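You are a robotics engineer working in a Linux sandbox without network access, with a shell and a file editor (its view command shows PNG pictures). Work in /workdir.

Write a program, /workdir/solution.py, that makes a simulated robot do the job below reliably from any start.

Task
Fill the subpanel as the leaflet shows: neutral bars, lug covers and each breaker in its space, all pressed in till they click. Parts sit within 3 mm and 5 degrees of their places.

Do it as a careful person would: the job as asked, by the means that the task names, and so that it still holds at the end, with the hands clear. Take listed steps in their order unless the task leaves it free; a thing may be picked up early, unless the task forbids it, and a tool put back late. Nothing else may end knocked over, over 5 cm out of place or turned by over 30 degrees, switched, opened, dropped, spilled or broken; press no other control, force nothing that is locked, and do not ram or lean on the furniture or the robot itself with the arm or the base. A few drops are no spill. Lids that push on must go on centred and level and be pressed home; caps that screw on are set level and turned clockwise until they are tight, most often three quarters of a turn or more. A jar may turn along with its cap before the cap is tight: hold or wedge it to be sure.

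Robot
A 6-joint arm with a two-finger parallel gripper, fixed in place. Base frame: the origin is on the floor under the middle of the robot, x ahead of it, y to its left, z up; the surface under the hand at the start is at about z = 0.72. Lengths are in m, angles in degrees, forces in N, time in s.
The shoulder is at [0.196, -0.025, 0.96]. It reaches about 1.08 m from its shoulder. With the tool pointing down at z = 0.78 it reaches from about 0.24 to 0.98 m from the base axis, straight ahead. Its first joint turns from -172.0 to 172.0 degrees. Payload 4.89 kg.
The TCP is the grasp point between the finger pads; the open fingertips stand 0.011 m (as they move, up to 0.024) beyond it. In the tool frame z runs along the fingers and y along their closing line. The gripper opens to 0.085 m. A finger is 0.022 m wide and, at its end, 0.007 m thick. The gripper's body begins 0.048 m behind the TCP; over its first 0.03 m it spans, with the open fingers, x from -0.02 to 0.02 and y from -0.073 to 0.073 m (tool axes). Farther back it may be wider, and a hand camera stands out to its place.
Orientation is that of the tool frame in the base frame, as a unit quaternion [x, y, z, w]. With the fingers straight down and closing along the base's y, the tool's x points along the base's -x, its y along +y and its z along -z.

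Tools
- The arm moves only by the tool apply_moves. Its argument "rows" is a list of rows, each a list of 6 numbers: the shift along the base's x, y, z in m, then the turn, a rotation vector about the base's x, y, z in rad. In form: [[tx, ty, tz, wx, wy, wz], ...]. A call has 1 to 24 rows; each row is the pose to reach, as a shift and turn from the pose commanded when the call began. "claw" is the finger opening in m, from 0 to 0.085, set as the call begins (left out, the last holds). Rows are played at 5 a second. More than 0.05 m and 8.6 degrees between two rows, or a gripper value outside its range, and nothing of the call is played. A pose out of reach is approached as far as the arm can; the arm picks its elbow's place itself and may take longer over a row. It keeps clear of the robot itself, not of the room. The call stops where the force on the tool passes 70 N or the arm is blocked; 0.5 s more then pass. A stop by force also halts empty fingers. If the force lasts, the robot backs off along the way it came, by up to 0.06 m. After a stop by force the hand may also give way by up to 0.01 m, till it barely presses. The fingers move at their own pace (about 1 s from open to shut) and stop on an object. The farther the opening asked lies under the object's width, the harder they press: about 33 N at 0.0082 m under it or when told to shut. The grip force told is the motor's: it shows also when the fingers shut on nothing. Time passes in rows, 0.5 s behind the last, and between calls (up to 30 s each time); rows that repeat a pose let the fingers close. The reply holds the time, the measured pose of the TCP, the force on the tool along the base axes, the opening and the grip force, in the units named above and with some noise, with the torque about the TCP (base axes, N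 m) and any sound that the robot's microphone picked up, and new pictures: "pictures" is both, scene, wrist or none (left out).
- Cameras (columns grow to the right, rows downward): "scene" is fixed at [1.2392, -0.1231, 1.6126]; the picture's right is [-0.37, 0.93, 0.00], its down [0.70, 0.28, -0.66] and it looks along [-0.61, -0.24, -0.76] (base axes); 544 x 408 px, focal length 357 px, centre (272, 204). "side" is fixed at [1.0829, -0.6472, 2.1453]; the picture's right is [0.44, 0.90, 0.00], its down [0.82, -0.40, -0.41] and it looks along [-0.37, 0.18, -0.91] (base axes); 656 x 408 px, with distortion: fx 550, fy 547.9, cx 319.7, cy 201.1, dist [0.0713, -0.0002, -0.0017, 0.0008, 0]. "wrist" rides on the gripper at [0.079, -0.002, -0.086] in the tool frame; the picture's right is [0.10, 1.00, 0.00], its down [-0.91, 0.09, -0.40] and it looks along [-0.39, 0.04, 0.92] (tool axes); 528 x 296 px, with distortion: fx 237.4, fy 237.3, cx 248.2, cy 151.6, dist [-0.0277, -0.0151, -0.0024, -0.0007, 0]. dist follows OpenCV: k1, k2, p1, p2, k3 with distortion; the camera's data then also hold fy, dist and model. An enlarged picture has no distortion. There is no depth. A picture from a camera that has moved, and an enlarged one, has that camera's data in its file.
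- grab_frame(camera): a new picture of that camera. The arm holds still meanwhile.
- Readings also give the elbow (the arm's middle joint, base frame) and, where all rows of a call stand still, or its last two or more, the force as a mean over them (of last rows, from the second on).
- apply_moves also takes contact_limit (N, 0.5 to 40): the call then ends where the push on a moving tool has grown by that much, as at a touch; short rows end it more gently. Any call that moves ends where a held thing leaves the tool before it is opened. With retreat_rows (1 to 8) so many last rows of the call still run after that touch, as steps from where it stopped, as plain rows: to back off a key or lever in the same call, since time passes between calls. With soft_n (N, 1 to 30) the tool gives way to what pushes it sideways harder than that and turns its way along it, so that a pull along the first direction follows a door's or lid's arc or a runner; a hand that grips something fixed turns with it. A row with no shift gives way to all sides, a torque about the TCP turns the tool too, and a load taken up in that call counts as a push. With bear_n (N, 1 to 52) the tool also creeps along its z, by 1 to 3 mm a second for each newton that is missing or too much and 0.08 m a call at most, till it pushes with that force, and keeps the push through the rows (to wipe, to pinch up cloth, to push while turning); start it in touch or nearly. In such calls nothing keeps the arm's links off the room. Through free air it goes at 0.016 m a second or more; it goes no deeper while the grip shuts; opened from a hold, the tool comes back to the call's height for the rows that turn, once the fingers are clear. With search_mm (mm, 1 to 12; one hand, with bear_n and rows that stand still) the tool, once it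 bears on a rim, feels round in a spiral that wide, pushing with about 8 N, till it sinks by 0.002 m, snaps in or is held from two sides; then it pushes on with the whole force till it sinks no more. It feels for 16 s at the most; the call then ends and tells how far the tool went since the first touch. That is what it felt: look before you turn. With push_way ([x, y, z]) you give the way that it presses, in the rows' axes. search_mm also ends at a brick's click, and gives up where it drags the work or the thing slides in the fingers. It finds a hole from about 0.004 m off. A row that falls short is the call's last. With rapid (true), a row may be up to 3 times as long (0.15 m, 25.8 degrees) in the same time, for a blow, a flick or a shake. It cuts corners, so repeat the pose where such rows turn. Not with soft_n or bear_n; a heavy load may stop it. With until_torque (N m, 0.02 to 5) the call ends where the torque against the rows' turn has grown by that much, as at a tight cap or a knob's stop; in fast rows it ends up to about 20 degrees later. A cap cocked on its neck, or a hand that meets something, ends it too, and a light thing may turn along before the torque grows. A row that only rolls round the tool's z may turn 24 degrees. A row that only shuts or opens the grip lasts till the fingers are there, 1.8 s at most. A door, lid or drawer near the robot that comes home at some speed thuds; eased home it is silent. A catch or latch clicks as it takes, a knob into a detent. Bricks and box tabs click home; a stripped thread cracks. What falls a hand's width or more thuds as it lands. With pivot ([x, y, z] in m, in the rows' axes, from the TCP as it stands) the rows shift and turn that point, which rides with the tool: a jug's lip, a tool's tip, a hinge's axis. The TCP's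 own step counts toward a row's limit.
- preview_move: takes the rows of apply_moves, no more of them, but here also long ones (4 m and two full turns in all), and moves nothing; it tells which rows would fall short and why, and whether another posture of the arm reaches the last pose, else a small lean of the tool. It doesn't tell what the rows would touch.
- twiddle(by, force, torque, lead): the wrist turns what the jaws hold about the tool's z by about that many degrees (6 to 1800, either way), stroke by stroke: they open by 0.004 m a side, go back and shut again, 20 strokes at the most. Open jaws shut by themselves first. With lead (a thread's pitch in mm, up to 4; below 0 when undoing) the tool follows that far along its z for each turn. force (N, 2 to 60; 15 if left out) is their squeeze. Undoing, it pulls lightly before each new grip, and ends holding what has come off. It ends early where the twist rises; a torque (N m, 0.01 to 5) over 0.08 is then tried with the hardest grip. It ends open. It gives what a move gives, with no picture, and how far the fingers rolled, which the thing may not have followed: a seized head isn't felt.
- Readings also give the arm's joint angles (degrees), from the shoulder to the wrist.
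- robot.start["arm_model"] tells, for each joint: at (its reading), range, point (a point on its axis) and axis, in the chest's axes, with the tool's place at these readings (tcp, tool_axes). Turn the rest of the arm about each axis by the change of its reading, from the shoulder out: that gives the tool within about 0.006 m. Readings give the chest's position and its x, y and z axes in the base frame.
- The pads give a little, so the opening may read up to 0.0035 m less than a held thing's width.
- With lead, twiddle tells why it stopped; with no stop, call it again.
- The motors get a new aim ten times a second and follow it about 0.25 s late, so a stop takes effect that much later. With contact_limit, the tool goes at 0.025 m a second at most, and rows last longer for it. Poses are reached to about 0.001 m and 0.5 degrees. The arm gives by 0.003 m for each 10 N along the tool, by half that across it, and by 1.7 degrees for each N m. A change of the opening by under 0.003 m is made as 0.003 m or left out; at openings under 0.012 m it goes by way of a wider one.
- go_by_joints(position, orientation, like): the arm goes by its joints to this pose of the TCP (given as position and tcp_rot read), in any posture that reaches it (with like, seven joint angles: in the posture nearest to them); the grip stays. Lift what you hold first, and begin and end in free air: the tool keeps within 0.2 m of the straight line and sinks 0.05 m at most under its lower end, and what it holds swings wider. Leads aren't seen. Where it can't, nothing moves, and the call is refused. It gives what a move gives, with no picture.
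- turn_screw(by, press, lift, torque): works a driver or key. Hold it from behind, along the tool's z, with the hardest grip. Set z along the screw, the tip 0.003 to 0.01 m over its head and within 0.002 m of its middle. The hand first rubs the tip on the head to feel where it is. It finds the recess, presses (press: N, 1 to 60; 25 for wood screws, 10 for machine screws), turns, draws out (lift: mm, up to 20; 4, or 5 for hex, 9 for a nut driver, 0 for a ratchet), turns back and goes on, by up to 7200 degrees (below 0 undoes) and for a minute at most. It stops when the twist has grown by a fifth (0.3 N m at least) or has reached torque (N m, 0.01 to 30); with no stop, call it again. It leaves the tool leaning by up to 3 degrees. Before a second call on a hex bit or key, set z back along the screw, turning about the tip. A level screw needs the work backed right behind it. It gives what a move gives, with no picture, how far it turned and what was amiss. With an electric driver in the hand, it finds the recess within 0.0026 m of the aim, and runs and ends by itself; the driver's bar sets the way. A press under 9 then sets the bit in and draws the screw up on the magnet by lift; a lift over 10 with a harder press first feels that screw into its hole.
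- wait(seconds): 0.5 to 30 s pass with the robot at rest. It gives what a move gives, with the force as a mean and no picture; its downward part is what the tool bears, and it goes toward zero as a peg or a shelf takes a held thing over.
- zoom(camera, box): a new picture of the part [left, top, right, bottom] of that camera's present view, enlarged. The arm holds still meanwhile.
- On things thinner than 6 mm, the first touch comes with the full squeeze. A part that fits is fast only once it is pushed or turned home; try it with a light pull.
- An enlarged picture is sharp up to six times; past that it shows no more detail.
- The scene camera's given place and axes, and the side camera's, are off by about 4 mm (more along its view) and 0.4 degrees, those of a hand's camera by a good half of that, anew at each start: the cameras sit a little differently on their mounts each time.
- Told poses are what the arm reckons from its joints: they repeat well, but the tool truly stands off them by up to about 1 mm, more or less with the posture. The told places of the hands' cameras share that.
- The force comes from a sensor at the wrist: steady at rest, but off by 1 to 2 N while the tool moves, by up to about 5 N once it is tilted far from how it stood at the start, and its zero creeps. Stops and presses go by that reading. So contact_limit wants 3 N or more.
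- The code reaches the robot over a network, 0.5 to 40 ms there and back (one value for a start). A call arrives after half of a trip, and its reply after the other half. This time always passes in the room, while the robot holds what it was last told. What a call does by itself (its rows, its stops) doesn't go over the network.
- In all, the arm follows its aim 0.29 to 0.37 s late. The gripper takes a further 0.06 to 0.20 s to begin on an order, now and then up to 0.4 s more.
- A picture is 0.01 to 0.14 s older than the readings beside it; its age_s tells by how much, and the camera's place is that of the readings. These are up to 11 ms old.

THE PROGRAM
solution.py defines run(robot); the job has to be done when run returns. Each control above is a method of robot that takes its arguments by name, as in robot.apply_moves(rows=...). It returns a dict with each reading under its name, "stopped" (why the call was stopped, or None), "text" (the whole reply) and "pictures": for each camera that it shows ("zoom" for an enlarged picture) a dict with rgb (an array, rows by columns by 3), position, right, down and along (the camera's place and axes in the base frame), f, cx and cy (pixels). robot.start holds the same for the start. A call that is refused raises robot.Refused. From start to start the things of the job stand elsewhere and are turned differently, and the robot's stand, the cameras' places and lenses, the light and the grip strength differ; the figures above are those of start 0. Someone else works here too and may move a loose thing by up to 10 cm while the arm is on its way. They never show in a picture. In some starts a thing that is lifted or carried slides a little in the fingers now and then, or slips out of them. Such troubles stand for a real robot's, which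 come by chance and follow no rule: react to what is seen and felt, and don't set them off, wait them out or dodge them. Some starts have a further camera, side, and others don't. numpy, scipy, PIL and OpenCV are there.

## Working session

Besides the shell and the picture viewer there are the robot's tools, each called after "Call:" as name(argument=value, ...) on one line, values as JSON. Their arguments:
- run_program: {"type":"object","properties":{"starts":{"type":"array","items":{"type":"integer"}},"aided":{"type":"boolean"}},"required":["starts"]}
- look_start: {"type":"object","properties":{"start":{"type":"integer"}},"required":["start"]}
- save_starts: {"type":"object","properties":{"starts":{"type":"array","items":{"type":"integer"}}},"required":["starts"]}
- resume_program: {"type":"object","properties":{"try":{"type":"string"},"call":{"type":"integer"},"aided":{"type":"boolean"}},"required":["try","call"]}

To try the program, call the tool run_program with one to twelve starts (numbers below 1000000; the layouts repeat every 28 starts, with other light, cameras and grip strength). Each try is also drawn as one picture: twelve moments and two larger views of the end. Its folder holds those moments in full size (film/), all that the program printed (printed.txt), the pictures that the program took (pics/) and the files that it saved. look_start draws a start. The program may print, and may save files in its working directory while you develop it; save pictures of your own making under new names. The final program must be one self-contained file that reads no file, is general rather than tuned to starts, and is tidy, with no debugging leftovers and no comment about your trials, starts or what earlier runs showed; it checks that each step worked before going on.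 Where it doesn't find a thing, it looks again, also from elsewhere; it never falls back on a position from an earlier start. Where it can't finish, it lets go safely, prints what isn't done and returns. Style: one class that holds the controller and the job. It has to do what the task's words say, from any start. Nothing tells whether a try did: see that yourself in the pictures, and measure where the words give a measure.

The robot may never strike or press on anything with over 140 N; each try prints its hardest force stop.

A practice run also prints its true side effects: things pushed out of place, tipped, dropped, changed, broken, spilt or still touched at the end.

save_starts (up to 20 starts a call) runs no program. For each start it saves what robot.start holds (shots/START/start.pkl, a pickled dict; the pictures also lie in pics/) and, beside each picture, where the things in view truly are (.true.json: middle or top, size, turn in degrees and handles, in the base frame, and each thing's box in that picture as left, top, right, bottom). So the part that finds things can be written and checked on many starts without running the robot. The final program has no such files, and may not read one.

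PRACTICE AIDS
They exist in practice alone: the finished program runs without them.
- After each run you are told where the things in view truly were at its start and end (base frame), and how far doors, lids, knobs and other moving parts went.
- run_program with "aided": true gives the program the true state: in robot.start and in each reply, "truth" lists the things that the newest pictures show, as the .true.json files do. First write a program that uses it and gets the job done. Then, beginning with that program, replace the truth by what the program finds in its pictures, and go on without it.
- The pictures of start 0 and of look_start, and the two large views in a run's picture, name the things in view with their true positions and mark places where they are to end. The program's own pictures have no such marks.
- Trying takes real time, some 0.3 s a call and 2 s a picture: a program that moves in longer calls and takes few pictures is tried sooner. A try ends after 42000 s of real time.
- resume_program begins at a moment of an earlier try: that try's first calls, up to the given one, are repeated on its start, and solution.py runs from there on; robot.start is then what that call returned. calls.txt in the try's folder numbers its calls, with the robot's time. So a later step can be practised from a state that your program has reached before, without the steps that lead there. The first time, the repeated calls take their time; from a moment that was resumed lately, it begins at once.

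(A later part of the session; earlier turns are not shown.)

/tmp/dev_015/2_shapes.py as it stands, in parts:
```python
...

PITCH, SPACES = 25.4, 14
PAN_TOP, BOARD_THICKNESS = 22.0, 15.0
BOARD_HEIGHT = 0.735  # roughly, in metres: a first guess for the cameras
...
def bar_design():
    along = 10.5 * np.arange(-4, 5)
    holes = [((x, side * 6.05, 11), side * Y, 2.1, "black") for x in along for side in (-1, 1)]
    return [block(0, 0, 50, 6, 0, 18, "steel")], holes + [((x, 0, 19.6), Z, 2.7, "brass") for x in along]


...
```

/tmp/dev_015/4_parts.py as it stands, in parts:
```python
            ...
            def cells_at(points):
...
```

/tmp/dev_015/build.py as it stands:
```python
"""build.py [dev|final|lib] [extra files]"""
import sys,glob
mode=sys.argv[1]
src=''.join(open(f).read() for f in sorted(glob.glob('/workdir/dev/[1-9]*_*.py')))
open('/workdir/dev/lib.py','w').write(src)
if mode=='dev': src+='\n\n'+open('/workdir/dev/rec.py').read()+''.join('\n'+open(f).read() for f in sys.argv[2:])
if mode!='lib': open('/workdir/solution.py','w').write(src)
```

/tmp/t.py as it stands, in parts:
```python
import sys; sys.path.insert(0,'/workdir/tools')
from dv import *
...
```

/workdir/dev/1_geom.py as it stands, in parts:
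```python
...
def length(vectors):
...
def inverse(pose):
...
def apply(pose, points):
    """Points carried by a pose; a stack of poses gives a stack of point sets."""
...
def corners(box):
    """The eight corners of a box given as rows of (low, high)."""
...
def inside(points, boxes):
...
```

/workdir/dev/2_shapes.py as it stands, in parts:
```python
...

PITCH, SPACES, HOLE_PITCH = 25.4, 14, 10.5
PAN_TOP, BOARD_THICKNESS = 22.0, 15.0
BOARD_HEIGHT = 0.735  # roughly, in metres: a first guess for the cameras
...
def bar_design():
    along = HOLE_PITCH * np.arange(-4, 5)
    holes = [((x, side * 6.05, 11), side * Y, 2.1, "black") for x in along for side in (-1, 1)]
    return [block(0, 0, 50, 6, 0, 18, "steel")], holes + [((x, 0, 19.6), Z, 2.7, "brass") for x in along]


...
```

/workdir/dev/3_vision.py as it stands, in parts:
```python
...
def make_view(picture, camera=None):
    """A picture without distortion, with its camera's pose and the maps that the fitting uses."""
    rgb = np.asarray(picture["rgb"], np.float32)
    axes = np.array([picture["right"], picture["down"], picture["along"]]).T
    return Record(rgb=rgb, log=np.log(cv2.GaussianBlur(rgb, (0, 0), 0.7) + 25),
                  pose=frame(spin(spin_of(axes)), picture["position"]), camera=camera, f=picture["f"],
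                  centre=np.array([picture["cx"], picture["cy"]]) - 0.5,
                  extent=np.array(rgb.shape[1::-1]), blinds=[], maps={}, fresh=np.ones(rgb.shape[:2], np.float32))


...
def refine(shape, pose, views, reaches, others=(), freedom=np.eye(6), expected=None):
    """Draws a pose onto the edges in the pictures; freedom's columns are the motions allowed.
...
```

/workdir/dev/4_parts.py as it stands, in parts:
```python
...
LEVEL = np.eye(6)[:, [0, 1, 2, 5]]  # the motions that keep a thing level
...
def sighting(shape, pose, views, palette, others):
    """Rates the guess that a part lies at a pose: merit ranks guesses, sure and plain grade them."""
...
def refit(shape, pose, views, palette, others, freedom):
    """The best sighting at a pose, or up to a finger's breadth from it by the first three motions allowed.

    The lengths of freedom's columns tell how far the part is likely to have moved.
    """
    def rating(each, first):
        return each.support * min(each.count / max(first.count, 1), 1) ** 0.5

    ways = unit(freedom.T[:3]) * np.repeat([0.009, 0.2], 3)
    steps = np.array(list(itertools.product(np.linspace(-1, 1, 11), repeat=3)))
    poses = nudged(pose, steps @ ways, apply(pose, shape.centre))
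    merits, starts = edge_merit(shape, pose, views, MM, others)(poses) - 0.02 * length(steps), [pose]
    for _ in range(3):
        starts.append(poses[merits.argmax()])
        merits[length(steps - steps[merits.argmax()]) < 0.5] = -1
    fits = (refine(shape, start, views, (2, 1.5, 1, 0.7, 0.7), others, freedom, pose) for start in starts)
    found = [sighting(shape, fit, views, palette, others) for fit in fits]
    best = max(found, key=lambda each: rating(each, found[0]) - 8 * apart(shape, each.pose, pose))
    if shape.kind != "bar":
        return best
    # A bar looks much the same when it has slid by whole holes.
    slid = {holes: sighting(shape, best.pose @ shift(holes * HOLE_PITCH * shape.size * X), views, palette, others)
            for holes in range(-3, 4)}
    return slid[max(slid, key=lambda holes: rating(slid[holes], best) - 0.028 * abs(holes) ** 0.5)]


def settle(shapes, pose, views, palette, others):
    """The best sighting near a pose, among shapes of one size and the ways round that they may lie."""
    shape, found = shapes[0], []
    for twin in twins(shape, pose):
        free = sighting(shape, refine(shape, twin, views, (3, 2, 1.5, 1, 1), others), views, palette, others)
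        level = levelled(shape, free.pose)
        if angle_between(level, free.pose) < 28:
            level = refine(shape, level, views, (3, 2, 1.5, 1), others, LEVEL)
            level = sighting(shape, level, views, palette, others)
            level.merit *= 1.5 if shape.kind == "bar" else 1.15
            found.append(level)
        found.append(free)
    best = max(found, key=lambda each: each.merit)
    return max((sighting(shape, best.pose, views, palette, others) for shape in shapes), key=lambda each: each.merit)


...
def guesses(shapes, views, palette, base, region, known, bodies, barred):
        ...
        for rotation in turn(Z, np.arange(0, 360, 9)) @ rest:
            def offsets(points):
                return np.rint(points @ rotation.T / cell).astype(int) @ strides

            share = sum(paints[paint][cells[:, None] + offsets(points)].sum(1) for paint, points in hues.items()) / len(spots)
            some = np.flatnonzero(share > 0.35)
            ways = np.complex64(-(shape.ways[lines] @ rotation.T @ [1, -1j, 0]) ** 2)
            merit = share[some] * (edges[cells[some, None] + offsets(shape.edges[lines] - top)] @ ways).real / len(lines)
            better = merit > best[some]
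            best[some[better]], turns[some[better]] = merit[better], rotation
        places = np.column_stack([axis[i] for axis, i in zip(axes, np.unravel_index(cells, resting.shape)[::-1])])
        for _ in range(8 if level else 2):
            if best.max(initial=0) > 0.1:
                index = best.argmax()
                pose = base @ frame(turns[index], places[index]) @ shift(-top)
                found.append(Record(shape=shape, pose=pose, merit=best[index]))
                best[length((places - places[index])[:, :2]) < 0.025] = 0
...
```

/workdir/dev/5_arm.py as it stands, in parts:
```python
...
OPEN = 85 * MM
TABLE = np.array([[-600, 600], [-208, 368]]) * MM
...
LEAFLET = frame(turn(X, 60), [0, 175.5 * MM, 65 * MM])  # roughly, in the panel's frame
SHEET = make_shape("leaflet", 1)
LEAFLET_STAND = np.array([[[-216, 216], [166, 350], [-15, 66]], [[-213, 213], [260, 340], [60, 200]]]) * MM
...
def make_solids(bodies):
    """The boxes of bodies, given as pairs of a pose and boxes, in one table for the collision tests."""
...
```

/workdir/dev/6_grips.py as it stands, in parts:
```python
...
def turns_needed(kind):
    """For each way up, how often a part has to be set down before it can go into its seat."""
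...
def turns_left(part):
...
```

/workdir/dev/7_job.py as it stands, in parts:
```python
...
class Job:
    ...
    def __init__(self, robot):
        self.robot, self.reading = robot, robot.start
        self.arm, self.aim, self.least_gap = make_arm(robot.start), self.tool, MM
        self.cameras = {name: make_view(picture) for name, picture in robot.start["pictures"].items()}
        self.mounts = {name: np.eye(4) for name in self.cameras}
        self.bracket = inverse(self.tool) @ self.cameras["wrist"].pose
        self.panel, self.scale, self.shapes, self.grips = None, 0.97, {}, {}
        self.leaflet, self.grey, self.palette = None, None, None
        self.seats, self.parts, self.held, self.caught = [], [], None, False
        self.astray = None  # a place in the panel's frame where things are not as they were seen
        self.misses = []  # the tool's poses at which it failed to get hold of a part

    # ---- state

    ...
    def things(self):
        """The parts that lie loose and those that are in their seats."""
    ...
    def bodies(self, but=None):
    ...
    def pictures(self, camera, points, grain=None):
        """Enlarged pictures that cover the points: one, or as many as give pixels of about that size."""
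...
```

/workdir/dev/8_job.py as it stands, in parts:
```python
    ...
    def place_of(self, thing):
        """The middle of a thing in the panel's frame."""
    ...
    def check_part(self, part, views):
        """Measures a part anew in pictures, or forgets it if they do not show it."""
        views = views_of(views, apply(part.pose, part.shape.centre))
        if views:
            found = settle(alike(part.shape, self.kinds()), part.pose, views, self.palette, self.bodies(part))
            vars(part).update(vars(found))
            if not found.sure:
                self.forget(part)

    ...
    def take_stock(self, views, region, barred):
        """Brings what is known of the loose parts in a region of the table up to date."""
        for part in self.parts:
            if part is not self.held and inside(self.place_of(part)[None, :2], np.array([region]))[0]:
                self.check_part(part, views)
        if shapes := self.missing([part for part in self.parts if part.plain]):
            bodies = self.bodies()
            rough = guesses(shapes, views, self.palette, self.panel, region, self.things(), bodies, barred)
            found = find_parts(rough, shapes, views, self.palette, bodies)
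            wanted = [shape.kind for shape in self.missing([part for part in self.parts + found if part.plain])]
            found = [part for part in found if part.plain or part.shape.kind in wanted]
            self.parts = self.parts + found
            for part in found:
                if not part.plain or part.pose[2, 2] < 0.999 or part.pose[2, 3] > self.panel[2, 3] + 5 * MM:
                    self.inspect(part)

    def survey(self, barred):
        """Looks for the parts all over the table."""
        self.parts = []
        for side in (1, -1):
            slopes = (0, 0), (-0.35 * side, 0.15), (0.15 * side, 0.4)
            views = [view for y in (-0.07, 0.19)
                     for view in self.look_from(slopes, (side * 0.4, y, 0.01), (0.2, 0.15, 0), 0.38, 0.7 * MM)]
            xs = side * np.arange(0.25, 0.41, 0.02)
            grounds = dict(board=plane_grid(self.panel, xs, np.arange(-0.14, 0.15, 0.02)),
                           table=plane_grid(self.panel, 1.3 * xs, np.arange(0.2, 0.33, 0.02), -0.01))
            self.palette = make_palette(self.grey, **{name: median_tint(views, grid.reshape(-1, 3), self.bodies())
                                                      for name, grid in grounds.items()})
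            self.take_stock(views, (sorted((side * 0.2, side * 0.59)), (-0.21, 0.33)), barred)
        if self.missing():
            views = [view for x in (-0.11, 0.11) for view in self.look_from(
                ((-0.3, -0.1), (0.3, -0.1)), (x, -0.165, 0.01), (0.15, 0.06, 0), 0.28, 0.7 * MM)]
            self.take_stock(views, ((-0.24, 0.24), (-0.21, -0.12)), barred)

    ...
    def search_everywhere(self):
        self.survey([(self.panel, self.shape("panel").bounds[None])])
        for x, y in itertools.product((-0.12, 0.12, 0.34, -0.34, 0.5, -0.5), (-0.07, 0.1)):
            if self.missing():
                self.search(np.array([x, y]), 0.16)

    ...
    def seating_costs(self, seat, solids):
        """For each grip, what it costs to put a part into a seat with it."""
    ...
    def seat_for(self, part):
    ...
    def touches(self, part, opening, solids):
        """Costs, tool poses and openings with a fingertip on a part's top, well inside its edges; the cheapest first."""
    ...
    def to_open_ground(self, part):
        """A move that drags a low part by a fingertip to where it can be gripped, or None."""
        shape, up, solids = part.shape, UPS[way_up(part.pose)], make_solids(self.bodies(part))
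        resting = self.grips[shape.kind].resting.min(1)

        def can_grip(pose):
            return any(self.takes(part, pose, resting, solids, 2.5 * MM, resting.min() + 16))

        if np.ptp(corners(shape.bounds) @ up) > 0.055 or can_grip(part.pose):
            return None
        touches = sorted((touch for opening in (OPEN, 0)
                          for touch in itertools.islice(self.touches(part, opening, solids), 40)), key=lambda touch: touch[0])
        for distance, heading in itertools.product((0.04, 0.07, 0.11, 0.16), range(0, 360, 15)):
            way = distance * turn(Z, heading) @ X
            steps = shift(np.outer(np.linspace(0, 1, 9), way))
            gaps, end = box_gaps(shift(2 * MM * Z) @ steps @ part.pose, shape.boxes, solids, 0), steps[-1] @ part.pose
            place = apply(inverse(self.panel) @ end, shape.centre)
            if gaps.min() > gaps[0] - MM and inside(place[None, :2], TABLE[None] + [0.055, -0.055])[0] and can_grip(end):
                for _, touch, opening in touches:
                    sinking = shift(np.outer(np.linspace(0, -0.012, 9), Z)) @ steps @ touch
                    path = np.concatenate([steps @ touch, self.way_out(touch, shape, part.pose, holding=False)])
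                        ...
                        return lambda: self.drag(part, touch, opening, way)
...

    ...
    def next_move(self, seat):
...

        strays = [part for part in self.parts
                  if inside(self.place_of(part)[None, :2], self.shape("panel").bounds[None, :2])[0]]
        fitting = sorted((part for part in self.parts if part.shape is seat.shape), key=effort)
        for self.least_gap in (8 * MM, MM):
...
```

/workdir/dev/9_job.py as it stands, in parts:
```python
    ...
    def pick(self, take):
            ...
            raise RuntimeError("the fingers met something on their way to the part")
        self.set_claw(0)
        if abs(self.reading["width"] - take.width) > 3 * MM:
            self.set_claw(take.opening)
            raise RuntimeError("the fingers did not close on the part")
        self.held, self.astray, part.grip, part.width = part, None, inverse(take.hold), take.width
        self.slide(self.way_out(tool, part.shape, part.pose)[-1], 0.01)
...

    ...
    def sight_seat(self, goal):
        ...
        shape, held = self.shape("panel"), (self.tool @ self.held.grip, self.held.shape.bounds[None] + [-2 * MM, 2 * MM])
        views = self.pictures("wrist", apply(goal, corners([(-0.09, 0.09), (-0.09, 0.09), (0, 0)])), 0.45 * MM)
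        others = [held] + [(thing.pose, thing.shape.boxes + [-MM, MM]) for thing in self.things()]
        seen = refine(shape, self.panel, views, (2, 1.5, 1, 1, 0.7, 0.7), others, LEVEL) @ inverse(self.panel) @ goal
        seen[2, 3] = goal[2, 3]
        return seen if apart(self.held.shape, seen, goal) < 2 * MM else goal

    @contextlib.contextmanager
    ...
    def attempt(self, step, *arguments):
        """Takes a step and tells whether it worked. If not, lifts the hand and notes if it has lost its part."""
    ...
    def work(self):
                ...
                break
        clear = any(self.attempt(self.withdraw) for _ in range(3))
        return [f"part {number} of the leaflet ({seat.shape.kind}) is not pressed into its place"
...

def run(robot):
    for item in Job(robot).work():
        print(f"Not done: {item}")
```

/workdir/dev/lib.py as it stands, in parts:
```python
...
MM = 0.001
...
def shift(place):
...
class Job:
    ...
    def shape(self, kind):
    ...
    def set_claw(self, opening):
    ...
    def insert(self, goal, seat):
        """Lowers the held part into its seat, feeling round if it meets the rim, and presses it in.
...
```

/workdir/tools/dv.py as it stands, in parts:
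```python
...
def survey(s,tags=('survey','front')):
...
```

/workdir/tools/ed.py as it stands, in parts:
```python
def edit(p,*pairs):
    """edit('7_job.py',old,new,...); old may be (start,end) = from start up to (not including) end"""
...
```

```bash
cd /workdir && cat > /tmp/e1.py <<'EOF'
import sys; sys.path.insert(0,'/workdir/tools')
from ed import edit
edit('4_parts.py',
('''    # A bar looks much the same''','def settle('),
'''    # A bar looks much the same when it has slid lengthwise, the more so by whole holes.
    slides = np.r_[-32:-3, 4:33] * MM
    found = [sighting(shape, best.pose @ shift(slide * X), views, palette, others) for slide in slides]
    gains = np.array([rating(each, best) for each in found]) - best.support - 0.8 * abs(slides)
    return found[gains.argmax()] if gains.max() > 0.02 else best


''')
edit('2_shapes.py','PITCH, SPACES, HOLE_PITCH = 25.4, 14, 10.5\n','PITCH, SPACES = 25.4, 14\n','along = HOLE_PITCH * np','along = 10.5 * np')
EOF
python3 /tmp/e1.py; python3 dev/build.py dev dev/x_full.py; time (echo 0 1 | xargs -n1 -P2 python3 /tmp/t.py)
```

```text
87 [ 0 37]
021_start61 [103] 0 [ 4. -0.  0.]
022_start56 [81] 2 [-9.28  0.    0.  ]
022_start57 [72] 0 [-11.   0.  -0.]
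87 [ 3 24]
real	0m35.194s
user	1m8.910s
sys	0m0.422s
```

```bash
cd /workdir && cat > /tmp/e1.py <<'EOF'
import sys; sys.path.insert(0,'/workdir/tools')
from ed import edit
edit('4_parts.py',
('''    # A bar looks much the same''','def settle('),
'''    # A bar looks much the same when it has slid by whole holes.
    slid = {holes: sighting(shape, best.pose @ shift(holes * HOLE_PITCH * shape.size * X), views, palette, others)
            for holes in range(-3, 4)}
    return slid[max(slid, key=lambda holes: rating(slid[holes], best) - 0.035 * abs(holes) ** 0.5)]


''')
edit('2_shapes.py','PITCH, SPACES = 25.4, 14\n','PITCH, SPACES, HOLE_PITCH = 25.4, 14, 10.5\n','along = 10.5 * np','along = HOLE_PITCH * np')
EOF
python3 /tmp/e1.py; python3 dev/build.py dev dev/x_full.py
time (echo 4 5 8 9 12 15 21 23 24 27 | xargs -n5 -P2 python3 tools/t_det.py 2>&1 | sed -E 's/ [a-z]{2}[0-9]+:[0-9]+,[0-9]+( [A-Z])/ @&/g; s/([^@]) [a-z]{2}[0-9]+:[0-9]+,[0-9]+/\1/g; s/([^@]) [a-z]{2}[0-9]+:[0-9]+,[0-9]+/\1/g;s/([^@]) [a-z]{2}[0-9]+:[0-9]+,[0-9]+/\1/g;s/([^@]) [a-z]{2}[0-9]+:[0-9]+,[0-9]+/\1/g')
```

```text
15 21+19s 223 gr0:66,93 | FALSE []
4 22+20s 242 @ co90:72,79 ANG179 | FALSE []
21 22+20s 247 @ ba0:72,93 D2.2 @ co90:69,75 ANG179 | FALSE []
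5 21+27s 193 @ wh90:65,98 ANG179 | FALSE [('bar', '0.56 0.63 249', array([ 0.02, -0.13,  0.06]))]
23 18+24s 253 @ or0:68,98 D1.7 | FALSE []
8 19+23s 231 @ ba90:67,73 TILT80 | FALSE [('white', '0.61 0.54 296', array([-0.15, -0.19,  0.07])), ('bar', '0.48 0.59 558', array([-0.14, -0.2 ,  0.01]))]
24 14+25s 184 gr0:70,93 | FALSE [('bar', '0.64 0.69 176', array([-0.08, -0.13,  0.05]))]
9 15+21s 246 @ ba0:67,96 D2.0 @ wh81:70,96 ANG179 @ bl90:73,56 ANG178 | FALSE []
12 19+17s 231 gr0:69,96 | FALSE []
27 19+26s 244 gr0:69,92 | FALSE [('orange', '0.58 0.38 200', array([ 0.17, -0.17,  0.06]))]
real	3m30.934s
user	6m48.822s
sys	0m4.010s
```

```bash
cd /workdir && cat dev/1_geom.py; sed -n '76,200p' dev/5_arm.py; cat dev/6_grips.py; awk 'length>120{print FILENAME":"FNR": "$0}' dev/[1-9]_*.py; sed -n '/^def read_spaces/,$p' dev/lib.py | head -0
```

```text
"""Fills the subpanel as its leaflet shows.

The panel and the parts are found by fitting box models to the edges and colours of several
pictures. A part that does not stand upright is turned up by setting it down and gripping it anew.
Each part is measured in the hand, lowered into its seat and pressed until it clicks.

Poses are 4 x 4 matrices in the base frame, in metres. The tables of measures are in millimetres.
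"""
import contextlib
import itertools
import re
from types import SimpleNamespace as Record

import cv2
import numpy as np
from scipy.spatial.transform import Rotation

MM = 0.001
X, Y, Z = np.eye(3)


# ---------------------------------------------------------------- geometry

def frame(rotation=np.eye(3), place=np.zeros(3)):
    """One pose, or a stack of poses, from rotations and places."""
    rotation, place = np.asarray(rotation, float), np.asarray(place, float)
    pose = np.zeros(np.broadcast_shapes(rotation.shape[:-2], place.shape[:-1]) + (4, 4))
    pose[..., :3, :3], pose[..., :3, 3], pose[..., 3, 3] = rotation, place, 1
    return pose


def shift(place):
    return frame(place=place)


def spin(vector):
    """Rotation matrices from rotation vectors."""
    return Rotation.from_rotvec(vector).as_matrix()


def turn(axis, degrees):
    return spin(np.multiply.outer(np.radians(degrees), axis))


def spin_of(rotation):
    return Rotation.from_matrix(rotation).as_rotvec()


def angle_between(a, b):
    """The angle in degrees between the orientations of two poses."""
    trace = np.sum(a[..., :3, :3] * b[..., :3, :3], axis=(-1, -2))
    return np.degrees(np.arccos(np.clip((trace - 1) / 2, -1, 1)))


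def length(vectors):
    return np.linalg.norm(vectors, axis=-1)


def unit(vectors):
    return vectors / np.maximum(length(vectors), 1e-12)[..., None]


def inverse(pose):
    return np.linalg.inv(pose)


def apply(pose, points):
    """Points carried by a pose; a stack of poses gives a stack of point sets."""
    points = np.asarray(points, float)
    if points.ndim == 1:
        return pose[..., :3, :3] @ points + pose[..., :3, 3]
    return points @ np.swapaxes(pose[..., :3, :3], -1, -2) + pose[..., None, :3, 3]


def swing(a, b):
    """The least rotation that takes the direction a to the direction b."""
    axis = np.cross(a, b)
    return spin(unit(axis) * np.arctan2(length(axis), a @ b))


def nudged(pose, step, pivot):
    """The pose after a shift step[:3] and a turn step[3:] about the pivot."""
    rotation = spin(step[..., 3:6])
    return frame(rotation, pivot + step[..., :3] - rotation @ pivot) @ pose


def motion(a, b):
    """The shift and turn that lead from one pose to another, or to each of a stack."""
    return np.concatenate([b[..., :3, 3] - a[:3, 3], spin_of(b[..., :3, :3] @ a[:3, :3].T)], -1)


def corners(box):
    """The eight corners of a box given as rows of (low, high)."""
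    return np.array(list(itertools.product(*box)))


def inside(points, boxes):
    points = points[:, None]
    return ((points > boxes[:, :, 0]) & (points < boxes[:, :, 1])).all(2).any(1)


def hidden(points, eye, boxes, skin=0.4 * MM):
    """Which of the points have one of the boxes between them and the eye."""
    boxes = boxes[(np.diff(boxes)[..., 0] > 2 * skin).all(1)]
    ray = eye - points
    ray = 1 / np.where(abs(ray) < 1e-9, 1e-9, ray)
    enter, leave = 0.0, 1.0
    for axis in range(3):
        a = (boxes[:, axis, 0] + skin - points[:, axis, None]) * ray[:, axis, None]
        b = (boxes[:, axis, 1] - skin - points[:, axis, None]) * ray[:, axis, None]
        enter, leave = np.maximum(enter, np.minimum(a, b)), np.minimum(leave, np.maximum(a, b))
    return (enter < leave).any(1)
              ((-32, 32), (-32, 32), (-160, -72)), ((-54, 42), (-20, 20), (-160, -80)),
              ((-20, 20), (-47, 47), (-160, -90)), ((30, x), (-12, 12), (z - 32, z - 4)),
              ((x - 16, x + 26), (y - 17, y + 17), (z - 32, z + 6))]
    return np.array(boxes) * MM


def make_solids(bodies):
    """The boxes of bodies, given as pairs of a pose and boxes, in one table for the collision tests."""
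    return Record(centres=np.vstack([apply(pose, boxes.mean(2)) for pose, boxes in bodies]),
                  halves=np.vstack([np.diff(boxes)[..., 0] / 2 for _, boxes in bodies]),
                  axes=np.vstack([np.tile(pose[:3, :3], (len(boxes), 1, 1)) for pose, boxes in bodies]))


def offsets_in(solids, points):
    """Where points lie in each solid's own axes, from its middle."""
    axes = np.hstack(solids.axes)
    origin = np.einsum("ki,kij->kj", solids.centres, solids.axes)
    return (points @ axes).reshape(points.shape[:-1] + origin.shape) - origin


def nearby(solids, points, reach):
    """Those solids that come within reach of the points' bounding box."""
    extent = np.einsum("kij,kj->ki", abs(solids.axes), solids.halves) + reach
    points = points.reshape(-1, 3)
    keep = ((solids.centres + extent > points.min(0)) & (solids.centres - extent < points.max(0))).all(1)
    keep[0] = True
    return Record(centres=solids.centres[keep], halves=solids.halves[keep], axes=solids.axes[keep])


def ball_gaps(centres, radii, solids):
    """For each set of balls, its least gap to the solids."""
    if len(centres) > 200:
        return np.concatenate([ball_gaps(centres[i:i + 200], radii, solids) for i in range(0, len(centres), 200)])
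    if not len(centres):
        return np.zeros(0)
    solids = nearby(solids, centres, radii.max() + 0.04)
    beyond = np.maximum(abs(offsets_in(solids, centres)) - solids.halves, 0)
    return (length(beyond).min(2) - radii).min(1)


def box_gaps(poses, boxes, solids, enough=0.03):
    """For each pose, the least gap between the boxes that it carries and the solids."""
    if len(poses) > 200:
        return np.concatenate([box_gaps(poses[i:i + 200], boxes, solids, enough) for i in range(0, len(poses), 200)])
    gaps = np.full(len(poses), float(enough))
    if not len(poses):
        return gaps
    halves, centres = np.diff(boxes)[..., 0] / 2, apply(poses, boxes.mean(2))
    solids = nearby(solids, centres, length(halves).max() + enough)
    offsets = offsets_in(solids, centres)
    close = length(np.maximum(abs(offsets) - solids.halves, 0)) - length(halves)[:, None] < enough
    n, m, k = np.nonzero(close)
    own = np.swapaxes(poses[n, :3, :3], 1, 2) @ solids.axes[k]
    axes = np.concatenate([np.broadcast_to(np.eye(3), own.shape), own] + [np.cross(own, e) for e in np.eye(3)], 1)
    sizes = length(axes)
    clear = (abs(axes @ offsets[n, m, k, :, None]) - abs(axes) @ solids.halves[k, :, None]
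             - abs(axes @ np.swapaxes(own, 1, 2)) @ halves[m, :, None])[..., 0]
    np.minimum.at(gaps, n, np.where(sizes > 0.01, clear / np.maximum(sizes, 0.01), -1).max(1))
    return gaps


def load_gaps(poses, load, solids):
    return np.min([box_gaps(poses @ pose, boxes, solids) for pose, boxes in load], 0)


def between(a, b, stride):
    """Poses on the straight way from a, which is left out, to b."""
    step = motion(a, b)
    count = 1 + int(max(length(step[:3]) / stride, angle_between(a, b) / 4))
    return nudged(a, np.outer(np.arange(1, count + 1) / count, step), a[:3, 3])


def glide(arm, a, b):
    """Poses on the straight way from a, which is left out, to b, with the wrist's joints turning evenly."""
    pan, lift, bend, nod, lean, roll = posture(arm, np.stack([a, b]))[0].T
    ends = np.column_stack([pan, lift + bend - nod, 90 - lean, -roll])
    count = 1 + int(max(length(motion(a, b)[:3]) / 0.02, abs(ends[1] - ends[0]).sum() / 4))
    about_z, about_y, about_x, rolled = map(turn, (Z, Y, X, Z), np.linspace(*ends, count + 1)[1:].T)
    return frame(about_z @ about_y @ about_x @ rolled @ DOWN, np.linspace(a[:3, 3], b[:3, 3], count + 1)[1:])


# ---------------------------------------------------------------- grips

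UPS = np.vstack([np.eye(3), -np.eye(3)])  # the axes of a part that may point up as it rests
CRUISE = 78 * MM  # over the board: higher than the loose parts


def turns_needed(kind):
    """For each way up, how often a part has to be set down before it can go into its seat."""
    return np.array([1, 2, 0, 1, 2, 2] if kind == "bar" else [1, 1, 0, 1, 1, 2])


def way_up(pose):
    return (UPS @ pose[2, :3]).argmax()


def turns_left(part):
    return turns_needed(part.shape.kind)[way_up(part.pose)]


def lean_cost(downwardness, most=92):
    """What it costs to lean the tool, given the cosine of its lean."""
    lean = np.degrees(np.arccos(np.clip(downwardness, -1, 1)))
    return np.where(lean < most, (lean / 18) ** 2, np.inf)


def all_corners(boxes):
    return np.vstack([corners(box) for box in boxes])


def handles(shape):
    """The pairs of opposite faces that the pads can take, each as a box and the axis across it."""
    if shape.kind in POLES:
        body, head = shape.boxes[:2]
        shoulders = [(np.array([body[0], sorted(ends), body[2]]), 2) for ends in zip(head[1], body[1])]
        return [(head, 1), (body, 1), (np.array([head[0], head[1], (0, head[2, 1])]), 0)] + shoulders
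    return [(shape.bounds, axis) for axis in ((1, 2) if shape.kind == "bar" else (0, 1, 2))]


def midplane(box, axis, step, most):
    """A grid through the middle of a box and across an axis, with at most so many points a side."""
    return np.array(list(itertools.product(*(spaced(low, high, 1 if side == axis else max(step, (high - low) / most))
                                             for side, (low, high) in enumerate(box)))))


def make_grips(shape, camera):
    """A table of the ways to hold a part.

    holds are tool poses in the part's frame; those of a family differ in place alone. floors are
    the hand's heights over the table for each way up. The costs are those of resting the part on
    the table with each way up, and of pressing it into its seat.
    """
    rows, families = [], itertools.count()
    for box, axis in handles(shape):
        across, width = np.eye(3)[axis], box[axis, 1] - box[axis, 0]
        tip, hand = fingertip(width), hand_boxes(camera, width + 4 * MM, width + 3 * MM)
        hand[:2, 2, 1] = tip
        spots, face = midplane(box + [-4 * MM, 4 * MM], axis, 1.5 * MM, 11), midplane(box, axis, 0.5 * MM, 40)
        upright = np.column_stack([np.cross(across, [-Z, -Z, X][axis]), across, [-Z, -Z, X][axis]])
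        for angle, roll in itertools.product(range(0, 360, 15), (0, 180)):
            rotation, family = turn(across, angle) @ upright @ turn(Z, roll), next(families)
            holds = frame(rotation, spots + (6 * MM - tip) * rotation[:, 2])
            local = apply(inverse(holds), face)
            under = (abs(local[..., 0]) < 11 * MM) & (abs(local[..., 2] - tip + 18 * MM) < 18 * MM)
            count = np.maximum(under.sum(1), 1)
            area = count / len(face) * np.prod(np.diff(box)) / width / MM ** 2
            lever = length(under @ face / count[:, None] - shape.centre) / MM
            cost = 1200 / area + 0.15 * lever
            floor = (apply(holds, all_corners(hand)) @ UPS.T).min(1) - (corners(shape.bounds) @ UPS.T).min(0)
            resting = cost[:, None] + lean_cost(-UPS @ rotation[:, 2]) + 2 * np.maximum(4 - floor / MM, 0)
            resting[(floor < 2 * MM) | (UPS @ across != 0) | (UPS @ Z < 0)] = np.inf
            seating = cost + 0.2 * lever + 2 * lean_cost(-rotation[2, 2], 32) + np.maximum(8 - floor[:, 2] / MM, 0)
            seating[(floor[:, 2] < 6.5 * MM) | (shape.kind in POLES)] = np.inf
            good = (area > 55) & (box_gaps(holds, hand, make_solids([(np.eye(4), shape.boxes)]), 2 * MM) > 1.4 * MM)
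            if shape.kind == "bar":  # it cannot be measured in the hand if it points at the camera
                good &= abs(unit(apply(holds, camera) - shape.centre)[:, 0]) < 0.88
            rows += [(holds[i], width, family, floor[i], resting[i], seating[i]) for i in np.flatnonzero(good)]
    if shape.kind in POLES:
        # The tips stand just over the shoulders, on which they press, and aside from the last neighbour.
        width, shoulder = np.ptp(shape.boxes[1, 1]), shape.boxes[1, 2, 0]
        for roll, aside in itertools.product((180, 0), (1.5, 4, 0.5)):
            hold = frame(turn(Z, roll) @ DOWN, [aside * MM, 0, shoulder + 1.5 * MM + fingertip(width)])
            rows.append((hold, width, next(families), shoulder * UPS @ Z, np.full(6, np.inf),
                         abs(aside - 1.5) + (180 - roll) / 30))
    columns = "holds", "widths", "families", "floors", "resting", "seating"
    return Record(**dict(zip(columns, map(np.array, zip(*rows)))))


def fingertip_holds(opening):
    """Poses of the hand, leaning all ways, in which a fingertip touches down at the origin, and their costs."""
    leans = np.array([(0, 0)] + list(itertools.product((7, 11, 15, 20) if opening else (15, 30, 45), range(0, 360, 30))))
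    turns = spin(np.radians(leans[:, :1]) * (turn(Z, leans[:, 1]) @ X))[:, None] @ turn(Z, np.arange(0, 360, 30)) @ DOWN
    turns, half = turns.reshape(-1, 3, 3), np.array([11, 3.65 if opening else 7.3, 0]) * MM
    middle = np.array([0, opening / 2 + half[1] if opening else 0, fingertip(opening)])
    return frame(turns) @ shift(half * np.clip(20 * turns[:, 2], -1, 1) - middle), lean_cost(-turns[:, 2, 2])


def seat_poses(seat):
    """The ways round in which a part fits its seat."""
    return seat.pose @ frame(turn(Z, np.arange(0, 360, {"bar": 180, "cover": 90}.get(seat.shape.kind, 360))))


def resting_poses(shape, up, spot):
    """Poses of a part that rests on a spot with that way up, turned all ways."""
    middle = spot + Z * (abs(UPS[up]) @ (shape.bounds[:, 1] - shape.centre))
    return frame(turn(Z, np.arange(0, 360, 15)) @ swing(UPS[up], Z), middle) @ shift(-shape.centre)
dev/4_parts.py:232:         resting = (zs - 2 * half > lowest - 4 * MM) & (zs - 2 * half < highest + 4 * MM) & (zs - half > heights - 5 * MM)
dev/4_parts.py:240:             share = sum(paints[paint][cells[:, None] + offsets(points)].sum(1) for paint, points in hues.items()) / len(spots)
dev/4_parts.py:243:             merit = share[some] * (edges[cells[some, None] + offsets(shape.edges[lines] - top)] @ ways).real / len(lines)
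dev/5_arm.py:49:     balls += [(elbow + ahead * forearm + aside * left, 0.058) for ahead, aside in ((0, 0.032), (0.027, 0), (0.055, -0.033))]
dev/5_arm.py:50:     balls += [(elbow + share * (wrist - elbow), 0.046 if share < 0.85 else 0.055) for share in np.arange(0.2, 1.01, 0.1)]
dev/6_grips.py:92:     leans = np.array([(0, 0)] + list(itertools.product((7, 11, 15, 20) if opening else (15, 30, 45), range(0, 360, 30))))
dev/7_job.py:48:         return [(self.panel, ground), (sheet @ inverse(LEAFLET), LEAFLET_STAND), (sheet, SHEET.boxes[:1] + [-doubt, doubt])]
dev/7_job.py:200:         starts = [np.linspace(a, b - s, n) if n > 1 else [(a + b - s) / 2] for a, b, s, n in zip(low, high, size, counts)]
dev/8_job.py:163:                 take = Record(part=part, hold=grips.holds[index], width=grips.widths[index], resting=grips.resting[index])
dev/8_job.py:232:         grips, needed, solids = self.grips[part.shape.kind], turns_needed(part.shape.kind), make_solids(self.bodies(part))
dev/8_job.py:234:         sequels = self.seating_costs(self.seat_for(part), solids), grips.resting[:, needed < turns].min(1, initial=np.inf)
dev/8_job.py:250:         """Costs, tool poses and openings with a fingertip on a part's top, well inside its edges; the cheapest first."""
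dev/8_job.py:276:                           for touch in itertools.islice(self.touches(part, opening, solids), 40)), key=lambda touch: touch[0])
dev/8_job.py:282:             if gaps.min() > gaps[0] - MM and inside(place[None, :2], TABLE[None] + [0.055, -0.055])[0] and can_grip(end):
dev/9_job.py:88:         take, solids = Record(part=self.held, hold=inverse(self.held.grip), width=self.held.width), make_solids(self.bodies())
dev/9_job.py:134:         shape, held = self.shape("panel"), (self.tool @ self.held.grip, self.held.shape.bounds[None] + [-2 * MM, 2 * MM])
dev/9_job.py:308:                 for number, seat in enumerate(self.seats, 1) if not seat.clicked] + ["the hand is not clear"] * (not clear)
```

```bash
cd /workdir && cat > /tmp/e1.py <<'EOF'
import sys; sys.path.insert(0,'/workdir/tools')
from ed import edit
edit('3_vision.py','Record(rgb=rgb, log=np.log','Record(log=np.log')
edit('4_parts.py',
'''        resting = (zs - 2 * half > lowest - 4 * MM) & (zs - 2 * half < highest + 4 * MM) & (zs - half > heights - 5 * MM)
''','''        foot = zs - 2 * half
        resting = (foot > lowest - 4 * MM) & (foot < highest + 4 * MM) & (foot + half > heights - 5 * MM)
''',
('            def offsets(points):','            better = merit'),
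'''            def cells_at(tops, points):
                return tops[:, None] + np.rint(points @ rotation.T / cell).astype(int) @ strides

            share = sum(paints[paint][cells_at(cells, points)].sum(1) for paint, points in hues.items()) / len(spots)
            some = np.flatnonzero(share > 0.35)
            ways = np.complex64(-(shape.ways[lines] @ rotation.T @ [1, -1j, 0]) ** 2)
            merit = share[some] * (edges[cells_at(cells[some], shape.edges[lines] - top)] @ ways).real / len(lines)
''')
edit('5_arm.py',
'''    balls += [(elbow + ahead * forearm + aside * left, 0.058) for ahead, aside in ((0, 0.032), (0.027, 0), (0.055, -0.033))]
    balls += [(elbow + share * (wrist - elbow), 0.046 if share < 0.85 else 0.055) for share in np.arange(0.2, 1.01, 0.1)]
''','''    balls += [(elbow + ahead * forearm + aside * left, 0.058)
              for ahead, aside in ((0, 0.032), (0.027, 0), (0.055, -0.033))]
    balls += [(elbow + share * (wrist - elbow), 0.046 if share < 0.85 else 0.055) for share in np.linspace(0.2, 1, 9)]
''')
edit('6_grips.py',
'''    leans = np.array([(0, 0)] + list(itertools.product((7, 11, 15, 20) if opening else (15, 30, 45), range(0, 360, 30))))
''','''    angles = (7, 11, 15, 20) if opening else (15, 30, 45)
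    leans = np.array([(0, 0), *itertools.product(angles, range(0, 360, 30))])
''')
edit('7_job.py',
'''        return [(self.panel, ground), (sheet @ inverse(LEAFLET), LEAFLET_STAND), (sheet, SHEET.boxes[:1] + [-doubt, doubt])]
''','''        return [(self.panel, ground), (sheet @ inverse(LEAFLET), LEAFLET_STAND),
                (sheet, SHEET.boxes[:1] + [-doubt, doubt])]
''',
'''        starts = [np.linspace(a, b - s, n) if n > 1 else [(a + b - s) / 2] for a, b, s, n in zip(low, high, size, counts)]
''','''        starts = [np.linspace(first, last, count) if count > 1 else [(first + last) / 2]
                  for first, last, count in zip(low, high - size, counts)]
''',
'''failed to get hold of a part
''','''failed to get hold of a part
        self.mirages = []  # the places at which a part was seen and the fingers shut on nothing
''')
edit('8_job.py',
'''            if not found.sure:
''','''            if not found.sure or sum(length(place - self.place_of(part)) < 8 * MM for place in self.mirages) > 1:
''',
'''                take = Record(part=part, hold=grips.holds[index], width=grips.widths[index], resting=grips.resting[index])
''','''                take = Record(part=part, hold=grips.holds[index], width=grips.widths[index],
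                              resting=grips.resting[index])
''',
'''        grips, needed, solids = self.grips[part.shape.kind], turns_needed(part.shape.kind), make_solids(self.bodies(part))
        gain = shunned is not None or turns < turns_left(part)
        sequels = self.seating_costs(self.seat_for(part), solids), grips.resting[:, needed < turns].min(1, initial=np.inf)
''','''        grips, needed = self.grips[part.shape.kind], turns_needed(part.shape.kind)
        solids, gain = make_solids(self.bodies(part)), shunned is not None or turns < turns_left(part)
        sequels = (self.seating_costs(self.seat_for(part), solids),
                   grips.resting[:, needed < turns].min(1, initial=np.inf))
''',
'''"""Costs, tool poses and openings with a fingertip on a part's top, well inside its edges; the cheapest first."""''',
'''"""Costs, tool poses and openings with a fingertip well within a part's top, the cheapest first."""''',
'''        touches = sorted((touch for opening in (OPEN, 0)
                          for touch in itertools.islice(self.touches(part, opening, solids), 40)), key=lambda touch: touch[0])
''','''        touches = [each for opening in (OPEN, 0) for each in itertools.islice(self.touches(part, opening, solids), 40)]
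        touches.sort(key=lambda each: each[0])
''',
'''            place = apply(inverse(self.panel) @ end, shape.centre)
            if gaps.min() > gaps[0] - MM and inside(place[None, :2], TABLE[None] + [0.055, -0.055])[0] and can_grip(end):
''','''            on_table = lies_over(apply(inverse(self.panel) @ end, shape.centre), TABLE + [0.055, -0.055])
            if gaps.min() > gaps[0] - MM and on_table and can_grip(end):
''',
'inside(self.place_of(part)[None, :2], np.array([region]))[0]','lies_over(self.place_of(part), region)',
'''        strays = [part for part in self.parts
                  if inside(self.place_of(part)[None, :2], self.shape("panel").bounds[None, :2])[0]]
''','''        strays = [part for part in self.parts if lies_over(self.place_of(part), self.shape("panel").bounds)]
''',
'''    def survey(self, barred):
        """Looks for the parts all over the table."""
        self.parts = []
''','''    def survey(self):
        """Looks for the parts all over the table, round the panel."""
        self.parts, barred = [], [(self.panel, self.shape("panel").bounds[None])]
''',
'''        self.survey([(self.panel, self.shape("panel").bounds[None])])
''','''        self.survey()
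''')
edit('1_geom.py','def hidden(','''def lies_over(point, box):
    """Whether a point lies within the first two rows of a box."""
    return all(low < at < high for at, (low, high) in zip(point[:2], box))


def hidden(''')
edit('9_job.py',
'''        take, solids = Record(part=self.held, hold=inverse(self.held.grip), width=self.held.width), make_solids(self.bodies())
''','''        take = Record(part=self.held, hold=inverse(self.held.grip), width=self.held.width)
        solids = make_solids(self.bodies())
''',
('''        shape, held = self.shape("panel"), (self.tool''','''        seen[2, 3] ='''),
'''        views = self.pictures("wrist", apply(goal, corners([(-0.09, 0.09), (-0.09, 0.09), (0, 0)])), 0.45 * MM)
        others = [(thing.pose, thing.shape.boxes + [-MM, MM]) for thing in self.things()]
        others.append((self.tool @ self.held.grip, self.held.shape.bounds[None] + [-2 * MM, 2 * MM]))
        panel = refine(self.shape("panel"), self.panel, views, (2, 1.5, 1, 1, 0.7, 0.7), others, LEVEL)
        seen = panel @ inverse(self.panel) @ goal
''',
('''        clear = any(self.attempt(self.withdraw)''','\n\ndef run('),
'''        undone = [f"part {number} of the leaflet ({seat.shape.kind}) is not pressed into its place"
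                  for number, seat in enumerate(self.seats, 1) if not seat.clicked]
        if not any(self.attempt(self.withdraw) for _ in range(3)):
            undone.append("the hand is not clear")
        return undone
''')
EOF
python3 /tmp/e1.py; cat >> dev/rec.py <<'EOF'
_make_view=make_view
def make_view(picture,camera=None):
    v=_make_view(picture,camera); v.rgb=np.asarray(picture['rgb'],np.float32); return v
EOF
sed -i 's/    v.blinds=d\[.blinds.\]; v.tag/    v.rgb=np.float32(rgb); v.blinds=d["blinds"]; v.tag/' tools/dv.py
python3 dev/build.py dev dev/x_full.py; awk 'length>120{print FILENAME":"FNR}' dev/[1-9]_*.py; grep -n 'survey' tools/mock.py | cut -c1-200; echo 2 9 | xargs -n1 -P2 python3 tools/mock.py 2>&1 | cut -c1-100
```

```text
9 16/16 6s c362 ba^2@-28,9w11g19>S ba^1@34,10L30w17+6>^0@46,23L60 ba^0@46,24L30w11>^2@40,24L60 ba^2@
2 16/16 7s c327 ba^4@-28,7L15w18>^0@47,25L75 ba^0@47,24L60w12>SL30 ba^1@29,10L15w18+12>^0@40,25L75 b
```

```bash
cd /workdir && cat > /tmp/e1.py <<'EOF'
import sys; sys.path.insert(0,'/workdir/tools')
from ed import edit
edit('9_job.py',
'''        self.set_claw(0)
        if abs(self.reading["width"] - take.width) > 3 * MM:
''','''        self.set_claw(0)
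        if self.reading["width"] < 5 * MM:
            self.mirages.append(self.place_of(part))
        if abs(self.reading["width"] - take.width) > 3 * MM:
''')
EOF
python3 /tmp/e1.py; python3 dev/build.py dev dev/x_full.py; python3 tools/mock.py 4 | cut -c1-60
```

```text
4 16/16 3s c309 . ba^1@-29,11L30w18>^3@-45,24L60 ba^3@-46,24
```

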